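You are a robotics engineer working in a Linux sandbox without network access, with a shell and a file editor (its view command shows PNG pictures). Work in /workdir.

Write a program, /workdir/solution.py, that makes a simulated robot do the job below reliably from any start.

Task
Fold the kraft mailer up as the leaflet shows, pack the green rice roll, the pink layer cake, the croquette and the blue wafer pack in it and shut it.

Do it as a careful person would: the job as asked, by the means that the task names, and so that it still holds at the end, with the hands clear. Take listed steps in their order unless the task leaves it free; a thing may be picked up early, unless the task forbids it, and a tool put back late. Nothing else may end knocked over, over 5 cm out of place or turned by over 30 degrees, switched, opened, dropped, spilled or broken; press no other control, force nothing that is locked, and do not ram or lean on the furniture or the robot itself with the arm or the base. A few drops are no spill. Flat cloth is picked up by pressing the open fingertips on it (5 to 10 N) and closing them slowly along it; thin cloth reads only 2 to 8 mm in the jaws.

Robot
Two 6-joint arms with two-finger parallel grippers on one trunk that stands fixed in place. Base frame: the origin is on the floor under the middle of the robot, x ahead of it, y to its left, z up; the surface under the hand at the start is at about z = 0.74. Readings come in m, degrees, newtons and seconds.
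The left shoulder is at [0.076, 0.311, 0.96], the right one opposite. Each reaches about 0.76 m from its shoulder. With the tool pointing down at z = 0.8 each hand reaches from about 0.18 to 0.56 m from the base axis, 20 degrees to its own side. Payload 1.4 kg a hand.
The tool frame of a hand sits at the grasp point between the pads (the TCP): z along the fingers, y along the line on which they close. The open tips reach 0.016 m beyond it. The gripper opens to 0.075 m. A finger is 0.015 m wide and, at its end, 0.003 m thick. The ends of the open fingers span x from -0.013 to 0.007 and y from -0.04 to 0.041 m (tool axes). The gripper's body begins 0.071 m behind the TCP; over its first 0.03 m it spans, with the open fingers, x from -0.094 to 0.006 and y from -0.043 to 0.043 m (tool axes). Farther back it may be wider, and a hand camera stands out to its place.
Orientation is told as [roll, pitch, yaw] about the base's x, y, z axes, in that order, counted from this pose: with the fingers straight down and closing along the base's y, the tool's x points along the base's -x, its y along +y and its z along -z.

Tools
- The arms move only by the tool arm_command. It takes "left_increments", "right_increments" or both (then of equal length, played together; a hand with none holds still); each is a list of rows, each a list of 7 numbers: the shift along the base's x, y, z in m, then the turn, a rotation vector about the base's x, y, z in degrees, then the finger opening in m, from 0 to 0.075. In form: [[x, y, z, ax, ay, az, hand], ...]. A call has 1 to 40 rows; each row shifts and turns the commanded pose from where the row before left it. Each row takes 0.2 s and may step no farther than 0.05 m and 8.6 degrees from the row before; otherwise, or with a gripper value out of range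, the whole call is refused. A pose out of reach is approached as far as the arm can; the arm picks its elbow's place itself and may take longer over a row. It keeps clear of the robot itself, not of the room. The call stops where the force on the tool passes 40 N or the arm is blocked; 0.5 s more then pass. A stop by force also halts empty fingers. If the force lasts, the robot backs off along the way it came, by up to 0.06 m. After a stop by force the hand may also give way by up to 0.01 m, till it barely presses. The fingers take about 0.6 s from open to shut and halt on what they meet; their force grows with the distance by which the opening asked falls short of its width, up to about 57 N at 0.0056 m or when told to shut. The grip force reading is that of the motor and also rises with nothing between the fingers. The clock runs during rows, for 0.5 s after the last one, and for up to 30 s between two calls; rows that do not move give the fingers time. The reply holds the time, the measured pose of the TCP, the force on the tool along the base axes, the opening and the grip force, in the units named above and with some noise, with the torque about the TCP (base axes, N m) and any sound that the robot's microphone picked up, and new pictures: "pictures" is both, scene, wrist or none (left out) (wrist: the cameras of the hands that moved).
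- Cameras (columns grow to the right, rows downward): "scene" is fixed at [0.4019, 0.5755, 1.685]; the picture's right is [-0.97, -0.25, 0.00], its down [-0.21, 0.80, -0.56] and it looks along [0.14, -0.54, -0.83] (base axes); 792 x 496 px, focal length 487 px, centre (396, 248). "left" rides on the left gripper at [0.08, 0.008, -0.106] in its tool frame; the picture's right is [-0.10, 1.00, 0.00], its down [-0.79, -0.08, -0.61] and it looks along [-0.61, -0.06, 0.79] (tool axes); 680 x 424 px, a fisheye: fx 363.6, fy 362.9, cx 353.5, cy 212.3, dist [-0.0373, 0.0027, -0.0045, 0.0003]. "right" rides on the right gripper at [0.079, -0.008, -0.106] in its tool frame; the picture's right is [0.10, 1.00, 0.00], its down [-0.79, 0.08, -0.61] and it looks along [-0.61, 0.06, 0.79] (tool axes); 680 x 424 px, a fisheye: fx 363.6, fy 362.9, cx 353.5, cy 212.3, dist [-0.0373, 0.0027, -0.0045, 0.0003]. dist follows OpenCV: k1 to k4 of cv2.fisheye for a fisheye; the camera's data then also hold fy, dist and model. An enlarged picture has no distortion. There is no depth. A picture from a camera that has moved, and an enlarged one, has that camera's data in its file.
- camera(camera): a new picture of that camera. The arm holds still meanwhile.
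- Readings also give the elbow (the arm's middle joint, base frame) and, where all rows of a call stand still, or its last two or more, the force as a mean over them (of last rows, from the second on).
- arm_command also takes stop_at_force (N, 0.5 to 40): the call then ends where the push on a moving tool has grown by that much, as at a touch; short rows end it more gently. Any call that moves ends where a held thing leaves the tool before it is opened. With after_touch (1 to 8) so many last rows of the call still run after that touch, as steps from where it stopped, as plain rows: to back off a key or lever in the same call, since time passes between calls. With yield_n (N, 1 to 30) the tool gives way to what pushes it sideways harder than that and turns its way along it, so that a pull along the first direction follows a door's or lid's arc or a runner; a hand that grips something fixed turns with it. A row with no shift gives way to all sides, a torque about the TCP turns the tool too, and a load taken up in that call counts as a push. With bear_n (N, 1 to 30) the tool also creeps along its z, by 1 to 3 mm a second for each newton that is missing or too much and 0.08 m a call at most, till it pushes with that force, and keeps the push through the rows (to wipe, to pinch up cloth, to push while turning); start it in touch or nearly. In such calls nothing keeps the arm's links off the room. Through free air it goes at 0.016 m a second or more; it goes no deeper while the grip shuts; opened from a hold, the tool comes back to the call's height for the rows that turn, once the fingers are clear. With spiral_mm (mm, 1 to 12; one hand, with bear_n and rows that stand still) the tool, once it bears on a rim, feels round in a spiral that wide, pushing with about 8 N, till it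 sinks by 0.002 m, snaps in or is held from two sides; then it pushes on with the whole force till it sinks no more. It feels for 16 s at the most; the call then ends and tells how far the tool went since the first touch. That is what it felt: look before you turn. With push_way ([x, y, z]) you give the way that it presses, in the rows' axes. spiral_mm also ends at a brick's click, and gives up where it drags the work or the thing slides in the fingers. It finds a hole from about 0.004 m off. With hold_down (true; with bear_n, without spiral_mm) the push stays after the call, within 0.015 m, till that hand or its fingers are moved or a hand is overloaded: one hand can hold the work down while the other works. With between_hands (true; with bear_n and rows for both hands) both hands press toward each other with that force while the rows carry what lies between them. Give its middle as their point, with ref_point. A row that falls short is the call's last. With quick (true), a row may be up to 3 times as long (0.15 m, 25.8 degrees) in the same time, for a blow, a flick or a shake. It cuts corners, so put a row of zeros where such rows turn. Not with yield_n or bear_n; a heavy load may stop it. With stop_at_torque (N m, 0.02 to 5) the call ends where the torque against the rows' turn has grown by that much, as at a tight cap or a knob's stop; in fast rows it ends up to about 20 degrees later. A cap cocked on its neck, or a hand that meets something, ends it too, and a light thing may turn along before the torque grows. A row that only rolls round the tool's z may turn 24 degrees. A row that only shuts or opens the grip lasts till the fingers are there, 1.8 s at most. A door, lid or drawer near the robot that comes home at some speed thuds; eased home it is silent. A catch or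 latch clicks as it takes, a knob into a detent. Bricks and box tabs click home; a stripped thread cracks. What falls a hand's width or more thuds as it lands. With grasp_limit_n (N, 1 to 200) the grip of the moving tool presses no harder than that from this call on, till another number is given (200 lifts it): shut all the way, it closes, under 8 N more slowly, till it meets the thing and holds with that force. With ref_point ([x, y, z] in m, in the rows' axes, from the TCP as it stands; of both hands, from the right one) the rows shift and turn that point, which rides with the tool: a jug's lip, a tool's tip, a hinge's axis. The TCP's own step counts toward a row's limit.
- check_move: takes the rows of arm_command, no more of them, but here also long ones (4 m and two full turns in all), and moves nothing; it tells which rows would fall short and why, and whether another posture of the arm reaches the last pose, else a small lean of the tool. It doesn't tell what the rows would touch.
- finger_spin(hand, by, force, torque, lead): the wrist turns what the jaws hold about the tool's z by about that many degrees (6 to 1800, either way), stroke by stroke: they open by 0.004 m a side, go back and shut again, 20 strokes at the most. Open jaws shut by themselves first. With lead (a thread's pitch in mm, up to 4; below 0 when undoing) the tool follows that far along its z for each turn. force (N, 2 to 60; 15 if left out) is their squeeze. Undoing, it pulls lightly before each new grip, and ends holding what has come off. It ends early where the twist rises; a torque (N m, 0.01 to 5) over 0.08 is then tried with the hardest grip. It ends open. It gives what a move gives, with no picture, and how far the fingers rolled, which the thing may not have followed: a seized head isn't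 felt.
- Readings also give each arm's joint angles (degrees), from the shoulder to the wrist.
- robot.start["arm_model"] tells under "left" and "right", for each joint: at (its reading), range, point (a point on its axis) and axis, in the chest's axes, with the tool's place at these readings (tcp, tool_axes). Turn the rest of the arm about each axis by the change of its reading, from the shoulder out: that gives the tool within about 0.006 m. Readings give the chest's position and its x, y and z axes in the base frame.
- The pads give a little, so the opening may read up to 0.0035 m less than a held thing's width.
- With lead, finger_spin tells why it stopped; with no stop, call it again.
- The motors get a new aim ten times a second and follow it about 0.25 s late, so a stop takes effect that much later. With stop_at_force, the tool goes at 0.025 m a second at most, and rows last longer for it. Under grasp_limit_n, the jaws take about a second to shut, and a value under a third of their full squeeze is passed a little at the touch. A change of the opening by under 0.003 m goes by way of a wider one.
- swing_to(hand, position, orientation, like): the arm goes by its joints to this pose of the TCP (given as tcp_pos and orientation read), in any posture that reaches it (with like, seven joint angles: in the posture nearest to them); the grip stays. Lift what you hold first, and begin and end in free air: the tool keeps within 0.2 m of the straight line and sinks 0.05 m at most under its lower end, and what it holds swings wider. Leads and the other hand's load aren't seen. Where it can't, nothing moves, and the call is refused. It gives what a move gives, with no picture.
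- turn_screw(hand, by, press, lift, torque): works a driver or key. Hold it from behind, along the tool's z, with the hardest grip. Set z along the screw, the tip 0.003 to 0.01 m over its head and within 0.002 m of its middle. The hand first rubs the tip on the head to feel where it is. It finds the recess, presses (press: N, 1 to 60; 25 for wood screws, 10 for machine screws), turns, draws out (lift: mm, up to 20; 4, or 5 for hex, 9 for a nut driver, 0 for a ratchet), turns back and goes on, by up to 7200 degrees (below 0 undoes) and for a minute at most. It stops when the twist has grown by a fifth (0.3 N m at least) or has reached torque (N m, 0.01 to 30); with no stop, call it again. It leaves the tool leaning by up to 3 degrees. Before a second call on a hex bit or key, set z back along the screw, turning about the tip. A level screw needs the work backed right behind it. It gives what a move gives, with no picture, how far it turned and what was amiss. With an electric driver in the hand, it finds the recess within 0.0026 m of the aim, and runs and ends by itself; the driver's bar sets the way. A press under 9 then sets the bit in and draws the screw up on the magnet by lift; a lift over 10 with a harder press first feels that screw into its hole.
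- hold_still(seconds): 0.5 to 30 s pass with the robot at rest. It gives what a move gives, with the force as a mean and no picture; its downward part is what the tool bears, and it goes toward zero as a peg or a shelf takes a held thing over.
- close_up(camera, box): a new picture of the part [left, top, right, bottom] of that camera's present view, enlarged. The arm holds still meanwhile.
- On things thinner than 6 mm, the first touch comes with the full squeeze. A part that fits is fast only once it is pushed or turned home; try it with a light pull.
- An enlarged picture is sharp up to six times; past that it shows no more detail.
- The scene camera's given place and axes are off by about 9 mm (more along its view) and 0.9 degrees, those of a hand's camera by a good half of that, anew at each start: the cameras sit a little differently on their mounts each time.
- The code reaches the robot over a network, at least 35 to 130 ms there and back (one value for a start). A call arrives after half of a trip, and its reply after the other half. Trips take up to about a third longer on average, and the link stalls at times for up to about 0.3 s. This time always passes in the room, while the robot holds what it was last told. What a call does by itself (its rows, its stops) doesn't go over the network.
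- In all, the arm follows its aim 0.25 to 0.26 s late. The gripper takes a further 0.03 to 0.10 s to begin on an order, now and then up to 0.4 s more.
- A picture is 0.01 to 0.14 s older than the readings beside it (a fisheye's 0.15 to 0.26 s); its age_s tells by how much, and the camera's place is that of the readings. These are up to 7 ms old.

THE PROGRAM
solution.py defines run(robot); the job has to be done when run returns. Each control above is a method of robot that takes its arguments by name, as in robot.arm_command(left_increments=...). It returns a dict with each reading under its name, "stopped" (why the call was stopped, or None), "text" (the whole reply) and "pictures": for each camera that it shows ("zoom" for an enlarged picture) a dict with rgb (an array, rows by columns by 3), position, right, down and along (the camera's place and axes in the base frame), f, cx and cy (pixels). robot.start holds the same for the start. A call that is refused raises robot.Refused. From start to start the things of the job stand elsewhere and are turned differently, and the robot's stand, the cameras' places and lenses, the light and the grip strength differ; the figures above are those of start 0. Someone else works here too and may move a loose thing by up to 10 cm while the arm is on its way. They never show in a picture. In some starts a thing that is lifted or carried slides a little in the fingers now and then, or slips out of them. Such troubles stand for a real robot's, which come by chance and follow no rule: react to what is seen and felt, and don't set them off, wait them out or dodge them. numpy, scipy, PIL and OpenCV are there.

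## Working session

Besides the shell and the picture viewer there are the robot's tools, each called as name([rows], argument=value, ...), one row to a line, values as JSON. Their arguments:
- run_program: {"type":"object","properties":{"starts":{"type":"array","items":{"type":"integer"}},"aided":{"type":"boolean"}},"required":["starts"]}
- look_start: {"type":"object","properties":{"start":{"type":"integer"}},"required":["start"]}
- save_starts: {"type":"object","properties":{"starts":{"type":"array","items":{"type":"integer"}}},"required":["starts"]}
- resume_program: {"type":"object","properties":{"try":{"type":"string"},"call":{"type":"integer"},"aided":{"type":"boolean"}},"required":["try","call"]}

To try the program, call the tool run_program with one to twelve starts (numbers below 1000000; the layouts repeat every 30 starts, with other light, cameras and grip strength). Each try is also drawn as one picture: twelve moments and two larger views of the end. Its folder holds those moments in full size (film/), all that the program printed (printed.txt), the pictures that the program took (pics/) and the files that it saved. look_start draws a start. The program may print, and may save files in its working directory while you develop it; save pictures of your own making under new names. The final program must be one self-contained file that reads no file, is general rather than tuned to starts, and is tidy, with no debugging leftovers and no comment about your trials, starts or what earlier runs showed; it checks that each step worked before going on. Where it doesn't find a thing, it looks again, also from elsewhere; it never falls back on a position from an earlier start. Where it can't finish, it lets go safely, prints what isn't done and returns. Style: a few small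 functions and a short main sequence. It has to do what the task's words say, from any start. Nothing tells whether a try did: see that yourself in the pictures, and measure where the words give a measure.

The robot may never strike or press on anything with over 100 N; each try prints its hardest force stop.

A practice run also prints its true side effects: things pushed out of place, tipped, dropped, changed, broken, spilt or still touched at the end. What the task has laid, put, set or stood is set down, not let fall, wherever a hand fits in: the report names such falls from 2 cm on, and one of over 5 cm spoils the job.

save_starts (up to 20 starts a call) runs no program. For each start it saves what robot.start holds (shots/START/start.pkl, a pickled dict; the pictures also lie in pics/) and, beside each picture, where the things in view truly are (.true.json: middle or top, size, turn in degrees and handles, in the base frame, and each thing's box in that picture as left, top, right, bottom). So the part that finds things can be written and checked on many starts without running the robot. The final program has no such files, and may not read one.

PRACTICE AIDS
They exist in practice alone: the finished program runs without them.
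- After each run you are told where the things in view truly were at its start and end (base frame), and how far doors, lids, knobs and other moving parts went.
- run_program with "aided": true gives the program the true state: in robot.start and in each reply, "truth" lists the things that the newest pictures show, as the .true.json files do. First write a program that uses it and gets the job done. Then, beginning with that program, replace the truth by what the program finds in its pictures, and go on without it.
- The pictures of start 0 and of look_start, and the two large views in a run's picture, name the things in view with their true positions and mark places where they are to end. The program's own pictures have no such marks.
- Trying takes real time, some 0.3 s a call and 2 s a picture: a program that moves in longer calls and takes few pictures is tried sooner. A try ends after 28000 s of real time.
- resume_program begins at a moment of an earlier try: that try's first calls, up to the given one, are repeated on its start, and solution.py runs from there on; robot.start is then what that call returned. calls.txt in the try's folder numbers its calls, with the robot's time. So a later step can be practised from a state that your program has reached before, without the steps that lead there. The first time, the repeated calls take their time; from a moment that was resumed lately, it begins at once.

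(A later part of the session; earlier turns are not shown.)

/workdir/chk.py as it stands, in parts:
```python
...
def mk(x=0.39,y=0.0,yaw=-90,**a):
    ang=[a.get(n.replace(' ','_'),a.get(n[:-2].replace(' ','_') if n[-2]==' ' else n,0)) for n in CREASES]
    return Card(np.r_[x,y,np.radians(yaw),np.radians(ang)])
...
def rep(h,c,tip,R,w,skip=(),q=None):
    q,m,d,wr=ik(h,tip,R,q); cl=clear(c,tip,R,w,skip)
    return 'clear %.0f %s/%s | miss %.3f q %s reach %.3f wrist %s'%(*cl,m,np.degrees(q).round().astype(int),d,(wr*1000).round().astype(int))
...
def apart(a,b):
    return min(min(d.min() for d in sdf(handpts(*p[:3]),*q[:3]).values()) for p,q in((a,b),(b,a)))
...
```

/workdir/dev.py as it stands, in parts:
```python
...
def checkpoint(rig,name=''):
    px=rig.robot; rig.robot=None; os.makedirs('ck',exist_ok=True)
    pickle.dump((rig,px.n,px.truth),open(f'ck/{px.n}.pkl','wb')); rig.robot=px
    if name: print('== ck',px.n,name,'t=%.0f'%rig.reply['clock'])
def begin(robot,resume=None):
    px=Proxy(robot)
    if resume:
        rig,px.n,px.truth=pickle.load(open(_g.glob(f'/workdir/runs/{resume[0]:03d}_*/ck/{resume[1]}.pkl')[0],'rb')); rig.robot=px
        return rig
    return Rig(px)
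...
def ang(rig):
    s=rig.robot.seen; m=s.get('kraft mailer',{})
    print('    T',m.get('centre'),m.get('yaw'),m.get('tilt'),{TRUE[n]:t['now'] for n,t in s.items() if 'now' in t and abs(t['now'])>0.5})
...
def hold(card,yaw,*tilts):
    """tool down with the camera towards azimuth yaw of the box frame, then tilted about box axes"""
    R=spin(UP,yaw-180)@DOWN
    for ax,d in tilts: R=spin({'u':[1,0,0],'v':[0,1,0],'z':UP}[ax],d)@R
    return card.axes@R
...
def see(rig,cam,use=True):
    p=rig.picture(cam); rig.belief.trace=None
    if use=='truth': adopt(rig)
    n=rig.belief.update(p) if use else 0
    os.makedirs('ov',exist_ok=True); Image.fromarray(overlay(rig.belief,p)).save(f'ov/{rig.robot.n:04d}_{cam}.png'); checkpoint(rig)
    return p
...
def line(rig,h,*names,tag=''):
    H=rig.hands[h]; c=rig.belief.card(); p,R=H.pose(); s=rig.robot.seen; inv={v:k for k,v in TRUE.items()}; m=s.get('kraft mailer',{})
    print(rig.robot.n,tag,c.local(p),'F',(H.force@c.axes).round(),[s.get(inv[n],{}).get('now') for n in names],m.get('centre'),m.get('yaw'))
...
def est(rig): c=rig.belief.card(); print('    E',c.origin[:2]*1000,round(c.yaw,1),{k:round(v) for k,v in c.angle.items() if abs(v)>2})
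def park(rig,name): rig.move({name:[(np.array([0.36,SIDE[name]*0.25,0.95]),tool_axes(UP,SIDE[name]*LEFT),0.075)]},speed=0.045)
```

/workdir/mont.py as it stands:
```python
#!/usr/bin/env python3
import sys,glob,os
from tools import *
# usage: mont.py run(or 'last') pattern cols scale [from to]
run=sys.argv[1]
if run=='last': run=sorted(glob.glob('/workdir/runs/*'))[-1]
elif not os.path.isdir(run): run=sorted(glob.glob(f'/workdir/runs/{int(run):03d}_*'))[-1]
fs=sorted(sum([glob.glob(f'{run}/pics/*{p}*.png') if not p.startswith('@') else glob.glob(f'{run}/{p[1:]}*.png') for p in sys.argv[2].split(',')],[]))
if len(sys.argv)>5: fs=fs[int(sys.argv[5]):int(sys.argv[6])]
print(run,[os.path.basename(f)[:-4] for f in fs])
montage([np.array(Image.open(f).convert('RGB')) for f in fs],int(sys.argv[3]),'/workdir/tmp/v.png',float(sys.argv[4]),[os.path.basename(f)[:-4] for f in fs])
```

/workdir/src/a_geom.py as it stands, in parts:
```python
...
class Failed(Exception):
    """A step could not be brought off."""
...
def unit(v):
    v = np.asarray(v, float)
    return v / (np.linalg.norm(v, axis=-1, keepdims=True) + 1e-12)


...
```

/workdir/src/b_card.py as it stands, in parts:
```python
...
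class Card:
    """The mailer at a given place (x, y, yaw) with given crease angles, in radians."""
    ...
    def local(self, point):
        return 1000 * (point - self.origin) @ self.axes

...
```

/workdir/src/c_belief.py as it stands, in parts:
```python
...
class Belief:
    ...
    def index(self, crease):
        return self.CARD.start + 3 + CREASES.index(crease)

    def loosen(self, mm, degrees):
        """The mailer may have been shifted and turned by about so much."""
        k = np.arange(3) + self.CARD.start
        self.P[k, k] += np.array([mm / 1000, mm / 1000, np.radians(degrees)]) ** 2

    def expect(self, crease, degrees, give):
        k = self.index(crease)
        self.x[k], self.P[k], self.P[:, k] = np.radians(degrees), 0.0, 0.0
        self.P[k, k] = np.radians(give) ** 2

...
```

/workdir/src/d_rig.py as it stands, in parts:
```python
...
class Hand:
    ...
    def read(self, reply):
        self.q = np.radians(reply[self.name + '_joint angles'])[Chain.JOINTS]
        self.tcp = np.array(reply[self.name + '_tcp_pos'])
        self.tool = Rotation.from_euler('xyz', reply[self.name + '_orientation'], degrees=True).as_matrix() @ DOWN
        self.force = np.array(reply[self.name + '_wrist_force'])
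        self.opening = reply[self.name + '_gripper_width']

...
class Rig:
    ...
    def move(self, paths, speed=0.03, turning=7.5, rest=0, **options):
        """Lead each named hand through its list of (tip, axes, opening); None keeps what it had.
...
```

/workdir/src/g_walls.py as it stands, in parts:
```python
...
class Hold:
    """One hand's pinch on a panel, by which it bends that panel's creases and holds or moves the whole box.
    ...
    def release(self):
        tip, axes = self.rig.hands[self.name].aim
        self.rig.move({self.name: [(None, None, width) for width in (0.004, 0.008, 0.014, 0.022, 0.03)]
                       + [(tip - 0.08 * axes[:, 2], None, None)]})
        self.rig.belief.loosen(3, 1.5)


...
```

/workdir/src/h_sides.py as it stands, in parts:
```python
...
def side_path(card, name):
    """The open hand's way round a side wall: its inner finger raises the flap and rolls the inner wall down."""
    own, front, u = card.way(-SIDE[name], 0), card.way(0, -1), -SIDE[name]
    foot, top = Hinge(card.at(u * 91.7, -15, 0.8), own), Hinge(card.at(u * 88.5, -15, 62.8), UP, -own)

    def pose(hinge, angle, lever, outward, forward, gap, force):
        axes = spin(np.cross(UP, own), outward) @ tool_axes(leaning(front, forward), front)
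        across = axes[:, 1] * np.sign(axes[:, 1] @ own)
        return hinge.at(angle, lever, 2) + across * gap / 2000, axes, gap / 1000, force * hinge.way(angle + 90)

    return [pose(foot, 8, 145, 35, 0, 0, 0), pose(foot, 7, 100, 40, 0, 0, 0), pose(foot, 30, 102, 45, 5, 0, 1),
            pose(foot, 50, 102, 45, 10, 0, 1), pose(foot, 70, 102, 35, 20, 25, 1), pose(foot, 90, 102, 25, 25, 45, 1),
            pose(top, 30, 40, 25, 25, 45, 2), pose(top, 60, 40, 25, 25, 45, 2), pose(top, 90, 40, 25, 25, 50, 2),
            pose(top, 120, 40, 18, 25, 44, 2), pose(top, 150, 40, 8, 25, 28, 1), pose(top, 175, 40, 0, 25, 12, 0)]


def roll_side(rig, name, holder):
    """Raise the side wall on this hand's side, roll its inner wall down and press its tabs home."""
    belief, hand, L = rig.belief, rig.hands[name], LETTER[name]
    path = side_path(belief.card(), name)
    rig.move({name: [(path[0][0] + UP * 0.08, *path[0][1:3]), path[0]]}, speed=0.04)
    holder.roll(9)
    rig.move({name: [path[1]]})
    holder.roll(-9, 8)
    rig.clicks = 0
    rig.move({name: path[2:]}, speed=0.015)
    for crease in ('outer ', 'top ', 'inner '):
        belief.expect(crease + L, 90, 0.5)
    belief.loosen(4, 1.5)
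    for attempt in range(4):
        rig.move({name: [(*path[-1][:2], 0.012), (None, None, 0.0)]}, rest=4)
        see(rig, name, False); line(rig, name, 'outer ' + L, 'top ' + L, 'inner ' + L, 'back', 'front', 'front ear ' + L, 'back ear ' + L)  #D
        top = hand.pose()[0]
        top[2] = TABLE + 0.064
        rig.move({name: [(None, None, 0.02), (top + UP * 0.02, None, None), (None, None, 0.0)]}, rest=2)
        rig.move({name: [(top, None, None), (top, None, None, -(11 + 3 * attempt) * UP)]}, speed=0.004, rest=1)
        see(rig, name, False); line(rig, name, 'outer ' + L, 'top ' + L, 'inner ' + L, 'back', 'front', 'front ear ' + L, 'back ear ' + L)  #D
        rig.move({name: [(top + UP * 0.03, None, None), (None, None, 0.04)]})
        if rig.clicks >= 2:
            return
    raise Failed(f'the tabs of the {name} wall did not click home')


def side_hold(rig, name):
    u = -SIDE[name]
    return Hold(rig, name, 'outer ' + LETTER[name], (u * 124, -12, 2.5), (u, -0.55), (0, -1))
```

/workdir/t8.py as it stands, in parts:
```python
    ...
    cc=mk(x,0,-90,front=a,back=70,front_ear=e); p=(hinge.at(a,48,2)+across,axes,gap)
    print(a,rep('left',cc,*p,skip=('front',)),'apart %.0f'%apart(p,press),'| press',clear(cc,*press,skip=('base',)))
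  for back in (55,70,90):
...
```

```bash
cd /workdir; python3 - <<'E'
s=open('src/h_sides.py').read()
i=s.index("    for attempt in range(4):\n        rig.move({name: [(*path[-1][:2], 0.012)")
j=s.index("def side_hold")
s=s[:i]+'''    tip = path[-1][0]
    for squeeze, push in ((28, 13), (40, 16), (40, 20), (55, 24)):
        rig.move({name: [(tip, None, 0.0)]}, grasp_limit_n=squeeze, rest=2)
        if hand.opening < 0.009:
            rig.move({name: [(tip, None, 0.0)]}, grasp_limit_n=0.75 * push, rest=1)
            rig.move({name: [(tip - UP * 0.003, None, 0.0, -push * UP)]}, rest=2)
        see(rig, name, False); line(rig, name, 'outer ' + L, 'top ' + L, 'inner ' + L, 'back', 'front', 'front ear ' + L, 'back ear ' + L, tag='w%.1f' % (1000 * hand.opening))  #D
        if rig.clicks >= 2:
            rig.move({name: [(tip, None, 0.0)]}, grasp_limit_n=200, rest=2)
            return side_hold(rig, name)
    raise Failed(f'the tabs of the {name} wall did not click home')


'''+s[j:]
open('src/h_sides.py','w').write(s)
E
cat > solution.py <<'E'
import sys
sys.path.insert(0,'/workdir')
from dev import *
def run(robot):
    rig=begin(robot,(53,137)); b=rig.belief
    e=Hold(rig,'left','back ear L',(-127,88),(-1.07,1),(-1,-1))
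    h=roll_side(rig,'right',e)
    e.release(); b.expect('back',88,3); park(rig,'left'); see(rig,'left'); ang(rig); est(rig)
    h2=roll_side(rig,'left',h)
    h.release(); h2.release(); park(rig,'left'); park(rig,'right')
    for c in ('left','right','scene'): see(rig,c)
    ang(rig); est(rig); checkpoint(rig,'walls done')
E
```

```text
(no output)
```

resume_program(try="053_start15", call=137, aided=true)

```text
start 15: the program crashed; ended at 278 s after 26 calls; force stops 0; side effects: order box right side is still touched; order box right inner is still touched; order box left side is still touched; order box left inner is still touched; picture: runs/059_start15/film.png
truly, at the start (base frame, m): kraft mailer middle [0.432, 0.083, 0.741], turned -72.0 degrees; green rice roll middle [0.443, 0.393, 0.754], turned -84.0 degrees; kraft mailer inside top [0.436, 0.085, 0.742], turned -72.0 degrees; pink layer cake middle [0.523, 0.396, 0.754], turned -93.0 degrees; croquette middle [0.41, -0.343, 0.754], turned 159.0 degrees; blue wafer pack middle [0.385, -0.419, 0.753], turned 168.0 degrees; kraft mailer left outer wall middle [0.394, 0.2, 0.741], turned to -0.0 degrees (shut 90.0, open 0.0); kraft mailer left front ear middle [0.313, 0.166, 0.741], turned to -0.0 degrees (shut 90.0, open 0.0); kraft mailer left wall top middle [0.384, 0.232, 0.741], turned to 0.0 degrees (shut 90.0, open 0.0); kraft mailer left inner wall middle [0.374, 0.263, 0.741], turned to 0.0 degrees (shut 90.0, open 0.0); kraft mailer right front ear middle [0.384, -0.053, 0.741], turned to -0.0 degrees (shut 90.0, open 0.0); kraft mailer front wall middle [0.348, 0.056, 0.741], turned to 0.0 degrees (shut 90.0, open 0.0); kraft mailer left back ear middle [0.48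, 0.22, 0.741], turned to 0.0 degrees (shut 90.0, open 0.0); kraft mailer back wall middle [0.517, 0.111, 0.741], turned to -0.0 degrees (shut 90.0, open 0.0); kraft mailer right wall top middle [0.48, -0.065, 0.741], turned to 0.0 degrees (shut 90.0, open 0.0); kraft mailer right inner wall middle [0.49, -0.096, 0.741], turned to 0.0 degrees (shut 90.0, open 0.0)
truly, at the end (base frame, m): kraft mailer middle [0.448, -0.008, 0.741], turned -90.0 degrees; green rice roll middle [0.443, 0.393, 0.754], turned -84.0 degrees; pink layer cake middle [0.523, 0.396, 0.754], turned -93.0 degrees; croquette middle [0.41, -0.343, 0.754], turned 159.0 degrees; blue wafer pack middle [0.385, -0.419, 0.753], turned 168.0 degrees; kraft mailer right front ear middle [0.416, -0.097, 0.77], turned to 89.9 degrees (shut 90.0, open 0.0); kraft mailer left wall top middle [0.447, 0.081, 0.803], turned to 92.3 degrees (shut 90.0, open 0.0); kraft mailer right inner wall middle [0.448, -0.095, 0.772], turned to 90.9 degrees (shut 90.0, open 0.0); kraft mailer right outer wall middle [0.448, -0.099, 0.772], turned to 90.4 degrees (shut 90.0, open 0.0); kraft mailer left inner wall middle [0.447, 0.072, 0.773], turned to 73.4 degrees (shut 90.0, open 0.0); kraft mailer left outer wall middle [0.447, 0.084, 0.772], turned to 90.4 degrees (shut 90.0, open 0.0); kraft mailer right wall top middle [0.448, -0.097, 0.803], turned to 89.6 degrees (shut 90.0, open 0.0); kraft mailer right back ear middle [0.481, -0.097, 0.771], turned to 89.9 degrees (shut 90.0, open 0.0); kraft mailer front wall middle [0.39, -0.008, 0.772], turned to 90.7 degrees (shut 90.0, open 0.0); kraft mailer left lid wing middle [0.509, 0.099, 0.861], turned to 0.4 degrees (shut 90.0, open 0.0); kraft mailer back wall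 middle [0.507, -0.008, 0.772], turned to 88.2 degrees (shut 90.0, open 0.0)
truly, parts that move: kraft mailer left outer wall turns from 90 (shut) to 0 (open) degrees: -0 at the start, -0 to 90.4 on the way, 90.4 at the end; kraft mailer left front ear turns from 90 (shut) to 0 (open) degrees: -0 at the start, -0 to 90 on the way, 90 at the end; kraft mailer left wall top turns from 90 (shut) to 0 (open) degrees: 0 at the start, -0.1 to 99.5 on the way, 92.3 at the end; kraft mailer left inner wall turns from 90 (shut) to 0 (open) degrees: 0 at the start, -0.1 to 73.4 on the way, 73.4 at the end; kraft mailer right front ear turns from 90 (shut) to 0 (open) degrees: -0 at the start, -0 to 89.9 on the way, 89.9 at the end; kraft mailer front wall turns from 90 (shut) to 0 (open) degrees: 0 at the start, 0 to 91.1 on the way, 90.7 at the end; kraft mailer left back ear turns from 90 (shut) to 0 (open) degrees: 0 at the start, 0 to 90.3 on the way, 90 at the end; kraft mailer back wall turns from 90 (shut) to 0 (open) degrees: -0 at the start, -0 to 88.3 on the way, 88.2 at the end
  ! 145  heard: click, click
146 w6.7 [ 84.9 -13.3  18.7] F [-1.  1. 11.] [90.3, 89.5, 90.9, None, 90.9, 89.8, 89.8] [0.445, 0.003, 0.741] -88.0
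    T [0.444, 0.002, 0.741] -88.0 0 {'front ear R': 89.8, 'inner R': 90.9, 'outer R': 90.3, 'top R': 89.6, 'back ear R': 89.8, 'front': 90.9, 'back': 88.3, 'wing R': 0.8, 'front ear L': 85.9}
    E [438.7   1.2] -88.7 {'front': 91, 'back': 88, 'front ear L': 83, 'back ear L': 90, 'front ear R': 82, 'back ear R': 91, 'outer R': 90, 'top R': 90, 'inner R': 90}
157 w13.3 [-78.6 -10.5  31. ] F [-1.  0.  3.] [90.0, 96.7, 68.1, None, 90.7, 89.6, 89.6] [0.448, -0.008, 0.741] -90.0
159 w12.7 [-78.3 -10.6  31. ] F [-0.  0.  3.] [90.4, 93.7, 71.5, None, 90.7, 89.9, 90.0] [0.448, -0.008, 0.741] -90.0
161 w12.6 [-78.4 -10.6  31. ] F [-0.  1.  4.] [90.4, 93.0, 72.4, None, 90.7, 90.0, 90.0] [0.448, -0.008, 0.741] -90.0
163 w12.5 [-78.4 -10.6  31. ] F [-0.  0.  4.] [90.4, 92.3, 73.4, None, 90.7, 90.0, 90.0] [0.448, -0.008, 0.741] -90.0
Traceback (most recent call last):
  File "solution.py", line 9, in run
    h2=roll_side(rig,'left',h)
  File "/workdir/src/h_sides.py", line 69, in roll_side
    raise Failed(f'the tabs of the {name} wall did not click home')
dev.Failed: the tabs of the left wall did not click home
```

```bash
cd /workdir; python3 - <<'E'
s=open('src/h_sides.py').read()
i=s.index("    return [pose(foot, 8, 145")
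j=s.index("def roll_side")
s=s[:i]+'''    return [pose(foot, 8, 145, 35, 0, 0, 0), pose(foot, 7, 105, 40, 0, 0, 0), pose(foot, 30, 110, 45, 5, 0, 1),
            pose(foot, 50, 113, 45, 10, 0, 1), pose(foot, 70, 114, 35, 20, 25, 1), pose(foot, 90, 114, 25, 25, 50, 1),
            pose(top, 30, 52, 25, 25, 55, 2), pose(top, 60, 52, 25, 25, 60, 2), pose(top, 90, 52, 25, 25, 62, 2),
            pose(top, 120, 52, 18, 25, 55, 2), pose(top, 150, 52, 8, 25, 34, 1), pose(top, 175, 50, 0, 25, 14, 0)]


'''+s[j:]
open('src/h_sides.py','w').write(s)
E
ls runs/059_start15/ck; cat > solution.py <<'E'
import sys
sys.path.insert(0,'/workdir')
from dev import *
def run(robot):
    rig=begin(robot,(59,150)); b=rig.belief
    h=side_hold(rig,'right')
    h2=roll_side(rig,'left',h)
    h.release(); h2.release(); park(rig,'left'); park(rig,'right')
    for c in ('left','right','scene'): see(rig,c)
    ang(rig); est(rig); checkpoint(rig,'walls done')
E
sed -n 145,156p runs/059_start15/calls.txt | cut -c1-150
```

```text
137.pkl
138.pkl
139.pkl
140.pkl
141.pkl
142.pkl
143.pkl
144.pkl
145.pkl
146.pkl
147.pkl
148.pkl
149.pkl
150.pkl
151.pkl
152.pkl
153.pkl
154.pkl
155.pkl
156.pkl
157.pkl
158.pkl
159.pkl
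160.pkl
161.pkl
162.pkl
163.pkl
145 251.5 s arm_command
146 251.6 s camera
147 253.4 s arm_command
148 256.4 s arm_command
149 260.0 s arm_command
150 260.1 s camera
151 264.0 s arm_command
152 265.2 s arm_command
153 266.2 s arm_command
154 267.4 s arm_command
155 272.4 s arm_command
156 273.6 s arm_command
```

resume_program(try="059_start15", call=150, aided=true)

```text
start 15: the program ran to its end; ended at 291 s after 17 calls; force stops 0; side effects: none; picture: runs/060_start15/film.png
truly, at the start (base frame, m): kraft mailer middle [0.432, 0.083, 0.741], turned -72.0 degrees; green rice roll middle [0.443, 0.393, 0.754], turned -84.0 degrees; kraft mailer inside top [0.436, 0.085, 0.742], turned -72.0 degrees; pink layer cake middle [0.523, 0.396, 0.754], turned -93.0 degrees; croquette middle [0.41, -0.343, 0.754], turned 159.0 degrees; blue wafer pack middle [0.385, -0.419, 0.753], turned 168.0 degrees; kraft mailer left outer wall middle [0.394, 0.2, 0.741], turned to -0.0 degrees (shut 90.0, open 0.0); kraft mailer left front ear middle [0.313, 0.166, 0.741], turned to -0.0 degrees (shut 90.0, open 0.0); kraft mailer left wall top middle [0.384, 0.232, 0.741], turned to 0.0 degrees (shut 90.0, open 0.0); kraft mailer left inner wall middle [0.374, 0.263, 0.741], turned to 0.0 degrees (shut 90.0, open 0.0); kraft mailer right front ear middle [0.384, -0.053, 0.741], turned to -0.0 degrees (shut 90.0, open 0.0); kraft mailer front wall middle [0.348, 0.056, 0.741], turned to 0.0 degrees (shut 90.0, open 0.0); kraft mailer left back ear middle [0.48, 0.22, 0.741], turned to 0.0 degrees (shut 90.0, open 0.0); kraft mailer back wall middle [0.517, 0.111, 0.741], turned to -0.0 degrees (shut 90.0, open 0.0); kraft mailer right wall top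 middle [0.48, -0.065, 0.741], turned to 0.0 degrees (shut 90.0, open 0.0); kraft mailer right inner wall middle [0.49, -0.096, 0.741], turned to 0.0 degrees (shut 90.0, open 0.0)
truly, at the end (base frame, m): kraft mailer middle [0.448, -0.006, 0.741], turned -90.0 degrees; green rice roll middle [0.443, 0.393, 0.754], turned -84.0 degrees; kraft mailer inside top [0.452, -0.006, 0.742], turned -90.0 degrees; pink layer cake middle [0.523, 0.396, 0.754], turned -93.0 degrees; croquette middle [0.41, -0.343, 0.754], turned 159.0 degrees; blue wafer pack middle [0.385, -0.419, 0.753], turned 168.0 degrees; kraft mailer right lid wing middle [0.51, -0.112, 0.861], turned to 0.7 degrees (shut 90.0, open 0.0); kraft mailer left lid wing middle [0.508, 0.102, 0.861], turned to 0.4 degrees (shut 90.0, open 0.0); kraft mailer right wall top middle [0.448, -0.096, 0.803], turned to 89.3 degrees (shut 90.0, open 0.0); kraft mailer left wall top middle [0.447, 0.084, 0.803], turned to 87.5 degrees (shut 90.0, open 0.0); snack tray middle [0.398, -0.381, 0.745], turned 162.0 degrees; kraft mailer right outer wall middle [0.448, -0.098, 0.772], turned to 89.6 degrees (shut 90.0, open 0.0); kraft mailer right inner wall middle [0.448, -0.093, 0.773], turned to 90.7 degrees (shut 90.0, open 0.0); kraft mailer left outer wall middle [0.447, 0.086, 0.772], turned to 89.6 degrees (shut 90.0, open 0.0); kraft mailer left inner wall middle [0.447, 0.082, 0.773], turned to 92.7 degrees (shut 90.0, open 0.0); kraft mailer right back ear middle [0.482, -0.095, 0.771], turned to 89.5 degrees (shut 90.0, open 0.0)
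truly, parts that move: kraft mailer left outer wall turns from 90 (shut) to 0 (open) degrees: -0 at the start, -0 to 90.3 on the way, 89.6 at the end; kraft mailer left front ear turns from 90 (shut) to 0 (open) degrees: -0 at the start, -0 to 89.8 on the way, 89.5 at the end; kraft mailer left wall top turns from 90 (shut) to 0 (open) degrees: 0 at the start, 0 to 88.6 on the way, 87.5 at the end; kraft mailer left inner wall turns from 90 (shut) to 0 (open) degrees: 0 at the start, 0 to 107.7 on the way, 92.7 at the end; kraft mailer right front ear turns from 90 (shut) to 0 (open) degrees: -0 at the start, -0 to 89.9 on the way, 89.5 at the end; kraft mailer front wall turns from 90 (shut) to 0 (open) degrees: 0 at the start, 0 to 91.1 on the way, 90.3 at the end; kraft mailer left back ear turns from 90 (shut) to 0 (open) degrees: 0 at the start, 0 to 89.8 on the way, 89.5 at the end; kraft mailer back wall turns from 90 (shut) to 0 (open) degrees: -0 at the start, -0 to 88.3 on the way, 88.2 at the end
  ! 158  heard: click, click
159 w6.4 [-84.7 -14.4  13.1] F [-1. -2. 14.] [90.3, 87.6, 92.8, None, 90.3, 89.8, 89.8] [0.448, -0.005, 0.741] -90.0
    T [0.448, -0.006, 0.741] -90.0 0 {'wing R': 0.7, 'top R': 89.3, 'top L': 87.5, 'outer R': 89.6, 'inner R': 90.7, 'outer L': 89.6, 'inner L': 92.7, 'back ear R': 89.5}
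    E [443.6  -3.6] -89.8 {'front': 91, 'back': 89, 'front ear L': 85, 'back ear L': 90, 'outer L': 90, 'top L': 90, 'inner L': 90, 'front ear R': 86, 'back ear R': 91, 'outer R': 91, 'top R': 90, 'inner R': 90}
== ck 167 walls done t=290
```

```bash
cd /workdir; python3 mont.py 60 @ov/ 2 1.0; cat tools.py; cat shots/15/pics/*scene*.true.json | head -60 2>/dev/null || ls shots/15
```

```text
/workdir/runs/060_start15 ['0159_left', '0165_left', '0166_right', '0167_scene']
import pickle, json, numpy as np, cv2
from PIL import Image
def start(i): return pickle.load(open(f'/workdir/shots/{i}/start.pkl','rb'))
def truth(i):
    T={}
    for c in ('scene','right','left'):
        for t in json.load(open(f'/workdir/shots/{i}/pics/000_{c}.true.json'))['things']:
            T.setdefault(t['name'],t)
    return T
def montage(ims,cols,path,scale=1.0,labels=None):
    ims=[cv2.resize(np.ascontiguousarray(i),None,fx=scale,fy=scale,interpolation=cv2.INTER_AREA if scale<1 else cv2.INTER_CUBIC) for i in ims]
    h=max(i.shape[0] for i in ims); w=max(i.shape[1] for i in ims)
    rows=(len(ims)+cols-1)//cols
    M=np.zeros((rows*h,cols*w,3),np.uint8)
    for k,i in enumerate(ims):
        r,c=divmod(k,cols); M[r*h:r*h+i.shape[0],c*w:c*w+i.shape[1]]=i
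        if labels is not None: cv2.putText(M,str(labels[k]),(c*w+4,r*h+16),0,0.55,(255,255,0),2)
    Image.fromarray(M).save(path)
import glob
def rundir(n): return sorted(glob.glob(f'/workdir/runs/{n:03d}_*'))[-1] if n else sorted(glob.glob('/workdir/runs/*'))[-1]
def recs(n): return [pickle.load(open(f,'rb')) for f in sorted(glob.glob(rundir(n)+'/rec/*.pkl'))]
{"time_s": 0.0, "things": [{"name": "kraft mailer", "centre": [0.432, 0.083, 0.741], "size": [0.183, 0.116, 0.002], "yaw": -72.0, "tilt": 0, "foot_top_z": [0.74, 0.742], "box": [364, 241, 467, 335]}, {"name": "green rice roll", "centre": [0.443, 0.393, 0.754], "size": [0.066, 0.028, 0.021], "yaw": -84.0, "tilt": 0, "foot_top_z": [0.744, 0.765], "box": [257, 398, 303, 451]}, {"name": "kraft mailer inside", "top": [0.436, 0.085, 0.742], "size": [0.144, 0.09], "yaw": -72.0}, {"name": "pink layer cake", "centre": [0.523, 0.396, 0.754], "size": [0.054, 0.032, 0.02], "yaw": -93.0, "tilt": 0, "foot_top_z": [0.744, 0.764], "box": [200, 373, 252, 423]}, {"name": "croquette", "centre": [0.41, -0.343, 0.754], "size": [0.066, 0.027, 0.021], "yaw": 159.0, "tilt": 0, "foot_top_z": [0.744, 0.765], "box": [524, 146, 556, 166]}, {"name": "blue wafer pack", "centre": [0.385, -0.419, 0.753], "size": [0.061, 0.032, 0.018], "yaw": 168.0, "tilt": 0, "foot_top_z": [0.744, 0.762], "box": [548, 133, 584, 153]}, {"name": "kraft mailer left outer wall", "centre": [0.394, 0.2, 0.741], "moves": "turns", "axis": [0.95, 0.31, 0.0], "pivot": [0.404, 0.171, 0.741], "now": -0.0, "shut_open": [90.0, 0.0], "box": [352, 321, 448, 370]}, {"name": "kraft mailer left front ear", "centre": [0.313, 0.166, 0.741], "handles": [[0.311, 0.186, 0.741]], "moves": "turns", "axis": [0.95, 0.31, 0.0], "pivot": [0.319, 0.141, 0.741], "now": -0.0, "shut_open": [90.0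, 0.0], "box": [444, 334, 492, 369]}, {"name": "kraft mailer left wall top", "centre": [0.384, 0.232, 0.741], "moves": "turns", "axis": [0.95, 0.31, 0.0], "pivot": [0.384, 0.23, 0.741], "now": 0.0, "shut_open": [90.0, 0.0], "box": [353, 354, 438, 371]}, {"name": "kraft mailer left inner wall", "centre": [0.374, 0.263, 0.741], "handles": [[0.366, 0.285, 0.741]], "moves": "turns", "axis": [0.95, 0.31, 0.0], "pivot": [0.383, 0.234, 0.741], "now": 0.0, "shut_open": [90.0, 0.0], "box": [343, 356, 438, 409]}, {"name": "kraft mailer right front ear", "centre": [0.384, -0.053, 0.741], "handles": [[0.394, -0.071, 0.741]], "moves": "turns", "axis": [-0.95, -0.31, 0.0], "pivot": [0.374, -0.029, 0.741], "now": -0.0, "shut_open": [90.0, 0.0], "box": [468, 233, 505, 259]}, {"name": "kraft mailer front wall", "centre": [0.348, 0.056, 0.741], "moves": "turns", "axis": [-0.31, 0.95, 0.0], "pivot": [0.377, 0.066, 0.741], "now": 0.0, "shut_open": [90.0, 0.0], "box": [448, 253, 506, 342]}, {"name": "kraft mailer left back ear", "centre": [0.48, 0.22, 0.741], "handles": [[0.47, 0.238, 0.741]], "moves": "turns", "axis": [0.95, 0.31, 0.0], "pivot": [0.489, 0.196, 0.741], "now": 0.0, "shut_open": [90.0, 0.0], "box": [318, 312, 363, 347]}, {"name": "kraft mailer back wall", "centre": [0.517, 0.111, 0.741], "moves": "turns", "axis": [0.31, -0.95, 0.0], "pivot": [0.487, 0.101, 0.741], "now": -0.0, "shut_open": [90.0, 0.0], "box": [321, 237, 393, 320]}, {"name": "kraft mailer right wall top", "centre": [0.48, -0.065, 0.741], "moves": "turns", "axis": [-0.95, -0.31, 0.0], "pivot": [0.479, -0.063, 0.741], "now": 0.0, "shut_open": [90.0, 0.0], "box": [403, 218, 470, 229]}, {"name": "kraft mailer right inner wall", "centre": [0.49, -0.096, 0.741], "handles": [[0.497, -0.118, 0.741]], "moves": "turns",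 "axis": [-0.95, -0.31, 0.0], "pivot": [0.481, -0.067, 0.741], "now": 0.0, "shut_open": [90.0, 0.0], "box": [404, 201, 473, 227]}]}
```

View /workdir/tmp/v.png

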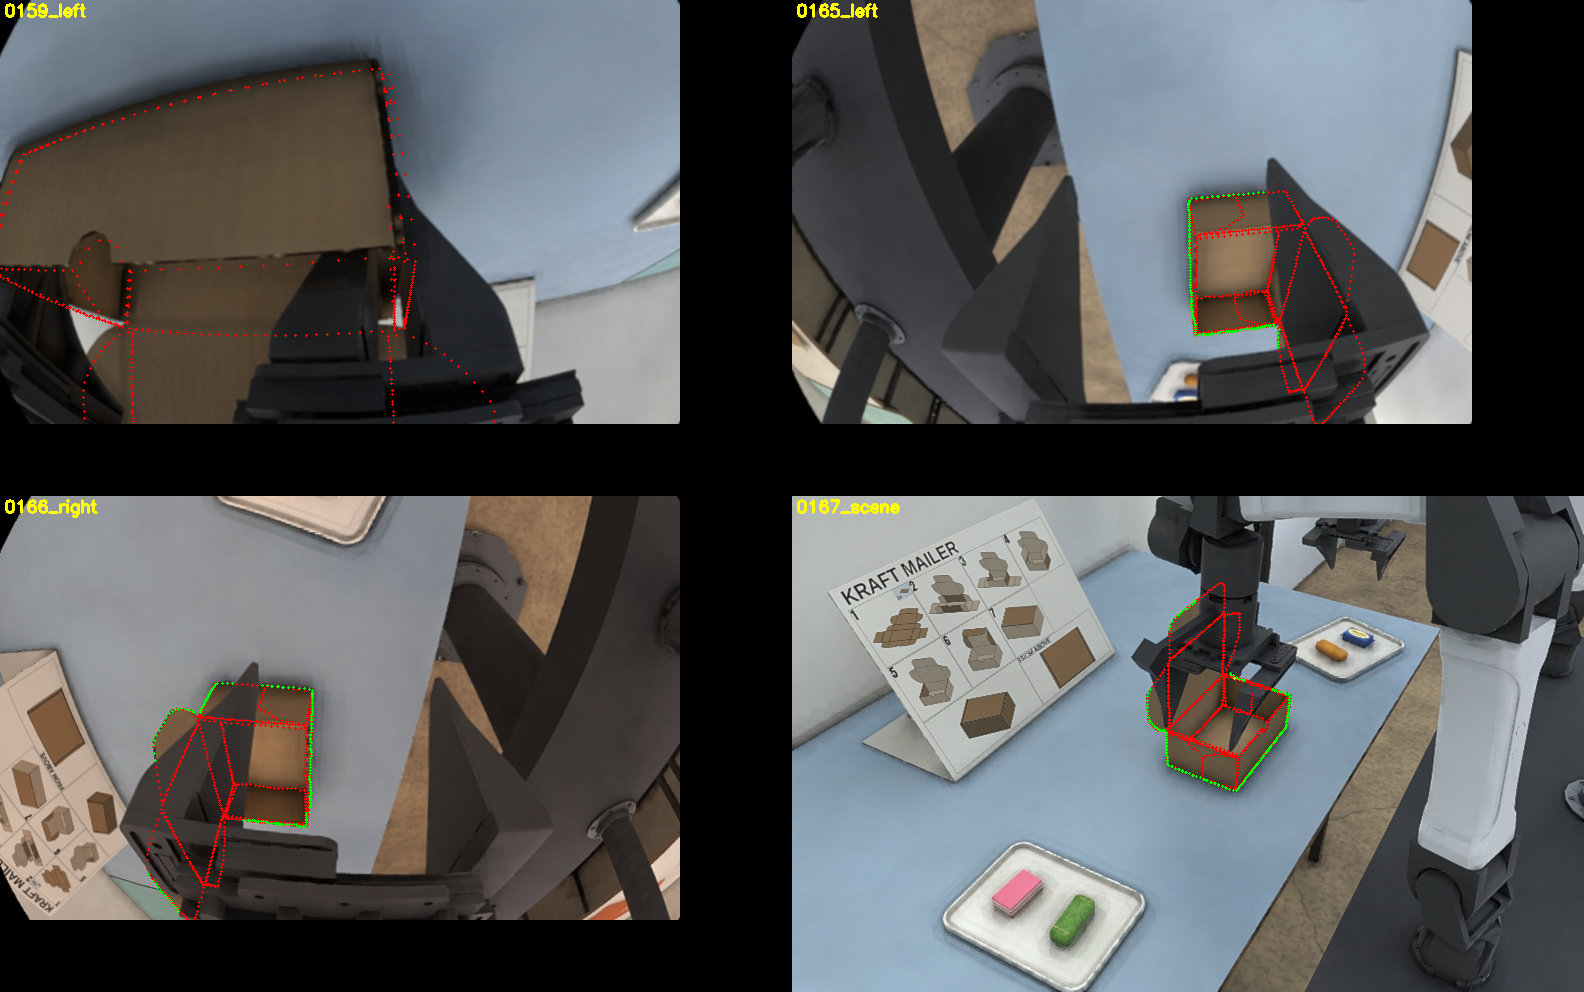

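```bash
cd /workdir; cat > t9.py <<'E'
from chk import *
import sys
BOX=dict(front=90,back=88,front_ear=90,back_ear=90,outer=90,top=90,inner=90)
class H0:
    def __init__(s,panel,point,wrist,camera): s.panel=panel; s.point,s.wrist,s.camera=np.r_[point,0.0][:3],unit([*wrist,0]),unit([*camera,0])
    pose=Hold.pose
for x in (0.43,0.46):
  for lean,d,s_ in ((25,40,82),(18,42,84)):
    print('x',x,'lean',lean)
    a=np.tan(np.radians(lean))
    R=H0('wing R',(83.3+d,120+s_),(a,1),(1,-a)); L=H0('wing L',(-83.3-d,120+s_),(-a,1),(-1,-a))
    q=None
    for w,l,off,op in ((0,0,60,.04),(0,0,0,.04),(0,0,0,0),(45,0,0,0),(93,0,0,0),(93,25,0,0),(93,45,0,0),(93,52,0,0),(90,48,0,.02),(90,48,50,.02)):
        c=mk(x=x,wing=w,lid=l,**BOX); p=R.pose(c,off)
        print(' ',w,l,off,rep('right',c,*p,op,skip=('wing R',)),'apart %.0f'%apart((*p,op),(*L.pose(c,off),op)),c.local(p[0]).round())
E
python3 t9.py; python3 chk.py
```

```text
x 0.43 lean 25
  0 0 60 clear 48 tuck/finger | miss 0.000 q [ 14  43  50  82  65 -74] reach 0.490 wrist [ 539 -176 1126] apart 164 [149.  65. 199.]
  0 0 0 clear 18 tuck/palm | miss 0.000 q [ 18  43  63  68  66 -71] reach 0.470 wrist [ 537 -149 1073] apart 126 [123.  63. 145.]
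  0 0 0 clear 2 tuck/finger | miss 0.000 q [ 18  43  63  68  66 -71] reach 0.470 wrist [ 537 -149 1073] apart 126 [123.  63. 145.]
  45 0 0 clear -1 tuck/finger | miss 0.000 q [ 23  28  88  42  80 -20] reach 0.411 wrist [ 479 -124 1085] apart 82 [112.  35. 146.]
  93 0 0 clear -8 tuck/finger | miss 0.000 q [ 31  30  85  46 103  32] reach 0.421 wrist [ 454  -60 1084] apart 67 [ 81.  23. 146.]
  93 25 0 clear -8 tuck/finger | miss 0.000 q [ 41  14 124   3 120  33] reach 0.294 wrist [ 338  -59 1042] apart 67 [ 81.  -9. 123.]
  93 45 0 clear -8 tuck/finger | miss 0.000 q [ 49  21 145 -44 135  26] reach 0.212 wrist [266 -63 978] apart 67 [ 81. -25.  95.]
  93 52 0 clear -8 tuck/finger | miss 0.000 q [ 51  30 149 -65 140  21] reach 0.196 wrist [247 -67 951] apart 67 [ 81. -28.  85.]
  90 48 0 clear -9 tuck/finger | miss 0.000 q [ 49  24 148 -54 136  21] reach 0.200 wrist [257 -69 967] apart 77 [ 83. -27.  91.]
  90 48 50 clear 35 tuck/finger | miss 0.000 q [ 57  14 154 -46 143  27] reach 0.177 wrist [210 -65 981] apart 77 [ 83. -74. 107.]
x 0.43 lean 18
  0 0 60 clear 44 tuck/finger | miss 0.000 q [ 18  48  40  88  72 -71] reach 0.502 wrist [ 539 -146 1133] apart 114 [144.  65. 204.]
  0 0 0 clear 10 tuck/palm | miss 0.000 q [ 20  46  57  73  72 -69] reach 0.480 wrist [ 537 -126 1077] apart 86 [125.  63. 147.]
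  0 0 0 clear -0 tuck/finger | miss 0.000 q [ 20  46  57  73  72 -69] reach 0.480 wrist [ 537 -126 1077] apart 86 [125.  63. 147.]
  45 0 0 clear -9 tuck/finger | miss 0.000 q [ 24  34  77  54  83 -20] reach 0.439 wrist [ 495 -108 1085] apart 67 [113.  33. 148.]
  93 0 0 clear -9 tuck/finger | miss 0.000 q [30 36 74 57 99 32] reach 0.446 wrist [ 477  -61 1085] apart 68 [ 81.  21. 148.]
  93 25 0 clear -9 tuck/finger | miss 0.000 q [ 39  15 118  14 115  34] reach 0.318 wrist [ 358  -60 1052] apart 68 [ 81. -11. 124.]
  93 45 0 clear -9 tuck/finger | miss 0.000 q [ 47  16 141 -28 131  31] reach 0.228 wrist [281 -62 993] apart 68 [ 81. -28.  96.]
  93 52 0 clear -9 tuck/finger | miss 0.000 q [ 50  23 147 -47 136  27] reach 0.206 wrist [260 -64 967] apart 68 [ 81. -31.  85.]
  90 48 0 clear -9 tuck/finger | miss 0.000 q [ 48  18 145 -37 132  26] reach 0.215 wrist [272 -66 982] apart 77 [ 83. -29.  91.]
  90 48 50 clear 27 tuck/finger | miss 0.000 q [ 55   8 149 -26 137  32] reach 0.197 wrist [ 226  -62 1002] apart 77 [ 83. -74. 113.]
x 0.46 lean 25
  0 0 60 clear 48 tuck/finger | miss 0.049 q [ 14  60  18  88  65 -75] reach 0.516 wrist [ 578 -174 1136] apart 164 [149.  65. 199.]
  0 0 0 clear 18 tuck/palm | miss 0.000 q [ 17  53  45  76  66 -72] reach 0.497 wrist [ 567 -149 1072] apart 126 [123.  63. 145.]
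  0 0 0 clear 2 tuck/finger | miss 0.000 q [ 17  53  45  76  66 -72] reach 0.497 wrist [ 567 -149 1072] apart 126 [123.  63. 145.]
  45 0 0 clear -1 tuck/finger | miss 0.000 q [ 21  34  78  46  80 -21] reach 0.437 wrist [ 509 -124 1085] apart 82 [112.  35. 146.]
  93 0 0 clear -8 tuck/finger | miss 0.000 q [ 29  36  75  49 102  30] reach 0.444 wrist [ 485  -61 1084] apart 67 [ 81.  23. 146.]
  93 25 0 clear -8 tuck/finger | miss 0.000 q [ 38  18 119   3 118  30] reach 0.314 wrist [ 369  -61 1043] apart 67 [ 81.  -9. 123.]
  93 45 0 clear -8 tuck/finger | miss 0.000 q [ 45  24 141 -44 132  24] reach 0.230 wrist [297 -65 979] apart 67 [ 81. -25.  95.]
  93 52 0 clear -8 tuck/finger | miss 0.000 q [ 47  32 145 -65 136  19] reach 0.215 wrist [277 -68 951] apart 67 [ 81. -28.  85.]
  90 48 0 clear -9 tuck/finger | miss 0.000 q [ 45  27 144 -54 132  18] reach 0.219 wrist [288 -71 967] apart 77 [ 83. -27.  91.]
  90 48 50 clear 35 tuck/finger | miss 0.000 q [ 52  18 150 -49 138  23] reach 0.191 wrist [240 -68 983] apart 77 [ 83. -74. 107.]
x 0.46 lean 18
  0 0 60 clear 44 tuck/finger | miss 0.016 q [ 17  64  10  88  72 -72] reach 0.516 wrist [ 574 -145 1142] apart 114 [144.  65. 204.]
  0 0 0 clear 10 tuck/palm | miss 0.000 q [ 19  58  36  83  72 -70] reach 0.507 wrist [ 567 -127 1076] apart 86 [125.  63. 147.]
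  0 0 0 clear -0 tuck/finger | miss 0.000 q [ 19  58  36  83  72 -70] reach 0.507 wrist [ 567 -127 1076] apart 86 [125.  63. 147.]
  45 0 0 clear -9 tuck/finger | miss 0.000 q [ 22  41  65  59  82 -21] reach 0.465 wrist [ 525 -109 1085] apart 67 [113.  33. 148.]
  93 0 0 clear -9 tuck/finger | miss 0.000 q [28 42 63 61 98 30] reach 0.469 wrist [ 507  -62 1085] apart 68 [ 81.  21. 148.]
  93 25 0 clear -9 tuck/finger | miss 0.000 q [ 36  20 112  14 113  32] reach 0.338 wrist [ 389  -61 1053] apart 68 [ 81. -11. 124.]
  93 45 0 clear -9 tuck/finger | miss 0.000 q [ 43  20 137 -29 128  28] reach 0.247 wrist [312 -64 994] apart 68 [ 81. -28.  96.]
  93 52 0 clear -9 tuck/finger | miss 0.000 q [ 45  26 142 -47 132  24] reach 0.225 wrist [290 -66 968] apart 68 [ 81. -31.  85.]
  90 48 0 clear -9 tuck/finger | miss 0.000 q [ 44  22 140 -38 128  23] reach 0.234 wrist [302 -68 983] apart 77 [ 83. -29.  91.]
  90 48 50 clear 27 tuck/finger | miss 0.000 q [ 50  11 145 -30 134  28] reach 0.211 wrist [ 256  -65 1004] apart 77 [ 83. -74. 113.]
[[ 248. -171.   30.]
 [ 231. -160.  -10.]
 [ 173. -126. -266.]
 [ -44.    0. -240.]
 [ -78.   20. -166.]
 [ -44.   -0. -131.]] [[-148.  173.]
 [ -88.  118.]
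 [   2.  175.]
 [ -88.   88.]
 [   2.  178.]
 [-118.  118.]]
```

```bash
cd /workdir; sed -i 's/for x in (0.43,0.46):/for x in (0.445,):/; s/((25,40,82),(18,42,84))/((33,42,80),(30,44,82),(38,42,78))/; s/for w,l,off,op in (.*):/for w,l,off,op in ((0,0,60,.04),(0,0,0,0),(93,0,0,0),(93,36,0,0),(93,42,0,0),(90,42,0,.02),(90,42,40,.02)):/' t9.py; python3 t9.py
```

```text
x 0.445 lean 33
  0 0 60 clear 56 tuck/finger | miss 0.000 q [ 10  45  50  80  57 -78] reach 0.491 wrist [ 555 -214 1113] apart 191 [158.  65. 193.]
  0 0 0 clear 19 tuck/finger | miss 0.000 q [ 14  45  62  66  58 -73] reach 0.472 wrist [ 552 -178 1064] apart 148 [125.  63. 143.]
  93 0 0 clear 5 tuck/finger | miss 0.000 q [ 32  27  92  35 107  31] reach 0.400 wrist [ 440  -59 1080] apart 65 [ 81.  21. 144.]
  93 36 0 clear 5 tuck/finger | miss 0.000 q [ 46  20 141 -38 133  25] reach 0.230 wrist [290 -63 991] apart 65 [ 81. -19. 106.]
  93 42 0 clear 5 tuck/finger | miss 0.000 q [ 48  26 145 -56 137  21] reach 0.212 wrist [272 -65 968] apart 65 [ 81. -23.  97.]
  90 42 0 clear 5 tuck/finger | miss 0.000 q [ 47  26 146 -58 135  18] reach 0.207 wrist [271 -71 968] apart 77 [ 83. -23.  97.]
  90 42 40 clear 33 table/ | miss 0.000 q [ 53  19 152 -54 140  21] reach 0.185 wrist [233 -69 979] apart 77 [ 83. -62. 109.]
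x 0.445 lean 30
  0 0 60 clear 55 tuck/finger | miss 0.000 q [ 11  47  46  83  60 -77] reach 0.496 wrist [ 555 -203 1119] apart 184 [157.  65. 197.]
  0 0 0 clear 17 tuck/finger | miss 0.000 q [ 15  46  59  68  61 -73] reach 0.476 wrist [ 552 -170 1069] apart 145 [127.  63. 145.]
  93 0 0 clear 2 tuck/finger | miss 0.000 q [ 32  28  88  40 106  32] reach 0.411 wrist [ 448  -59 1084] apart 65 [ 81.  19. 146.]
  93 36 0 clear 2 tuck/finger | miss 0.000 q [ 45  18 139 -32 131  27] reach 0.236 wrist [295 -62 998] apart 65 [ 81. -22. 106.]
  93 42 0 clear 2 tuck/finger | miss 0.000 q [ 48  23 144 -48 135  24] reach 0.216 wrist [276 -64 976] apart 65 [ 81. -26.  97.]
  90 42 0 clear 2 tuck/finger | miss 0.000 q [ 47  23 145 -50 133  20] reach 0.212 wrist [275 -70 976] apart 77 [ 83. -26.  97.]
  90 42 40 clear 40 tuck/finger | miss 0.000 q [ 53  15 150 -44 138  24] reach 0.192 wrist [237 -67 989] apart 77 [ 83. -64. 111.]
x 0.445 lean 38
  0 0 60 clear 61 tuck/finger | miss 0.000 q [  8  44  55  77  52 -80] reach 0.484 wrist [ 555 -235 1101] apart 209 [162.  65. 188.]
  0 0 0 clear 27 lid/finger | miss 0.000 q [ 12  44  65  63  53 -75] reach 0.465 wrist [ 552 -195 1056] apart 157 [125.  63. 141.]
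  93 0 0 clear 16 tuck/finger | miss 0.000 q [ 34  24  99  27 111  31] reach 0.380 wrist [ 423  -58 1075] apart 64 [ 81.  21. 142.]
  93 36 0 clear 16 tuck/finger | miss 0.000 q [ 47  24 144 -51 136  21] reach 0.218 wrist [279 -64 978] apart 64 [ 81. -18. 104.]
  93 42 0 clear 8 table/ | miss 0.000 q [ 49  32 147 -70 139  16] reach 0.206 wrist [262 -67 954] apart 64 [ 81. -22.  96.]
  90 42 0 clear 8 table/ | miss 0.000 q [ 48  32 148 -72 137  13] reach 0.201 wrist [262 -74 954] apart 77 [ 83. -22.  96.]
  90 42 40 clear 17 table/ | miss 0.000 q [ 54  27 154 -70 143  16] reach 0.177 wrist [222 -72 962] apart 77 [ 83. -61. 104.]
```

```bash
cd /workdir; cat > src/j_lid.py <<'E'


# ---------------------------------------------------------------- the lid

def wing_hold(rig, name):
    u = -SIDE[name]
    return Hold(rig, name, 'wing ' + LETTER[name], (u * 126, 201), (u * 0.6, 1), (u, -0.6))


def bend_together(rig, holds, angles):
    belief = rig.belief
    end = belief.x.copy()
    end[[belief.index(crease) for crease in angles]] = np.radians(list(angles.values()))
    cards = [Card(state) for state in np.linspace(belief.x[belief.CARD], end[belief.CARD], 7)[1:]]
    rig.move({hold.name: [(*hold.pose(card), 0.0) for card in cards] for hold in holds}, speed=0.02, turning=6)
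    for crease, angle in angles.items():
        belief.expect(crease, angle, 3)
    belief.loosen(3, 1.5)
E
cat > solution.py <<'E'
import sys
sys.path.insert(0,'/workdir')
from dev import *
def run(robot):
    rig=begin(robot,(60,167)); b=rig.belief
    def show(t,h='right',cam='scene'): see(rig,cam,False); line(rig,h,'lid','tuck','wing L','wing R','back','front',tag=t)
    W=[wing_hold(rig,n) for n in HANDS]; card=b.card()
    rig.move({w.name:[(*w.pose(card,65),0.04)] for w in W},speed=0.045)
    for n in HANDS: see(rig,n)
    est(rig); card=b.card()
    rig.move({w.name:[(*w.pose(card),0.04)] for w in W},speed=0.02)
    rig.move({w.name:[(None,None,x) for x in (0.02,0.01,0.0)] for w in W},rest=2); show('pinched')
    bend_together(rig,W,{'wing L':94,'wing R':94}); show('turned')
    bend_together(rig,W,{'lid':46}); show('lowered')
    rig.move({w.name:[(None,None,x) for x in (0.004,0.008,0.014,0.02)] for w in W}); show('opened')
    card=b.card()
    rig.move({w.name:[(*w.pose(card,40),0.02),(w.pose(card,40)[0]+card.way(-SIDE[w.name],0)*0.08+UP*0.08,None,None)] for w in W}); show('off')
    for n in HANDS: park(rig,n)
    for c in ('left','right','scene'): see(rig,c)
    ang(rig); est(rig); checkpoint(rig,'wings in')
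E
```

```text
(no output)
```

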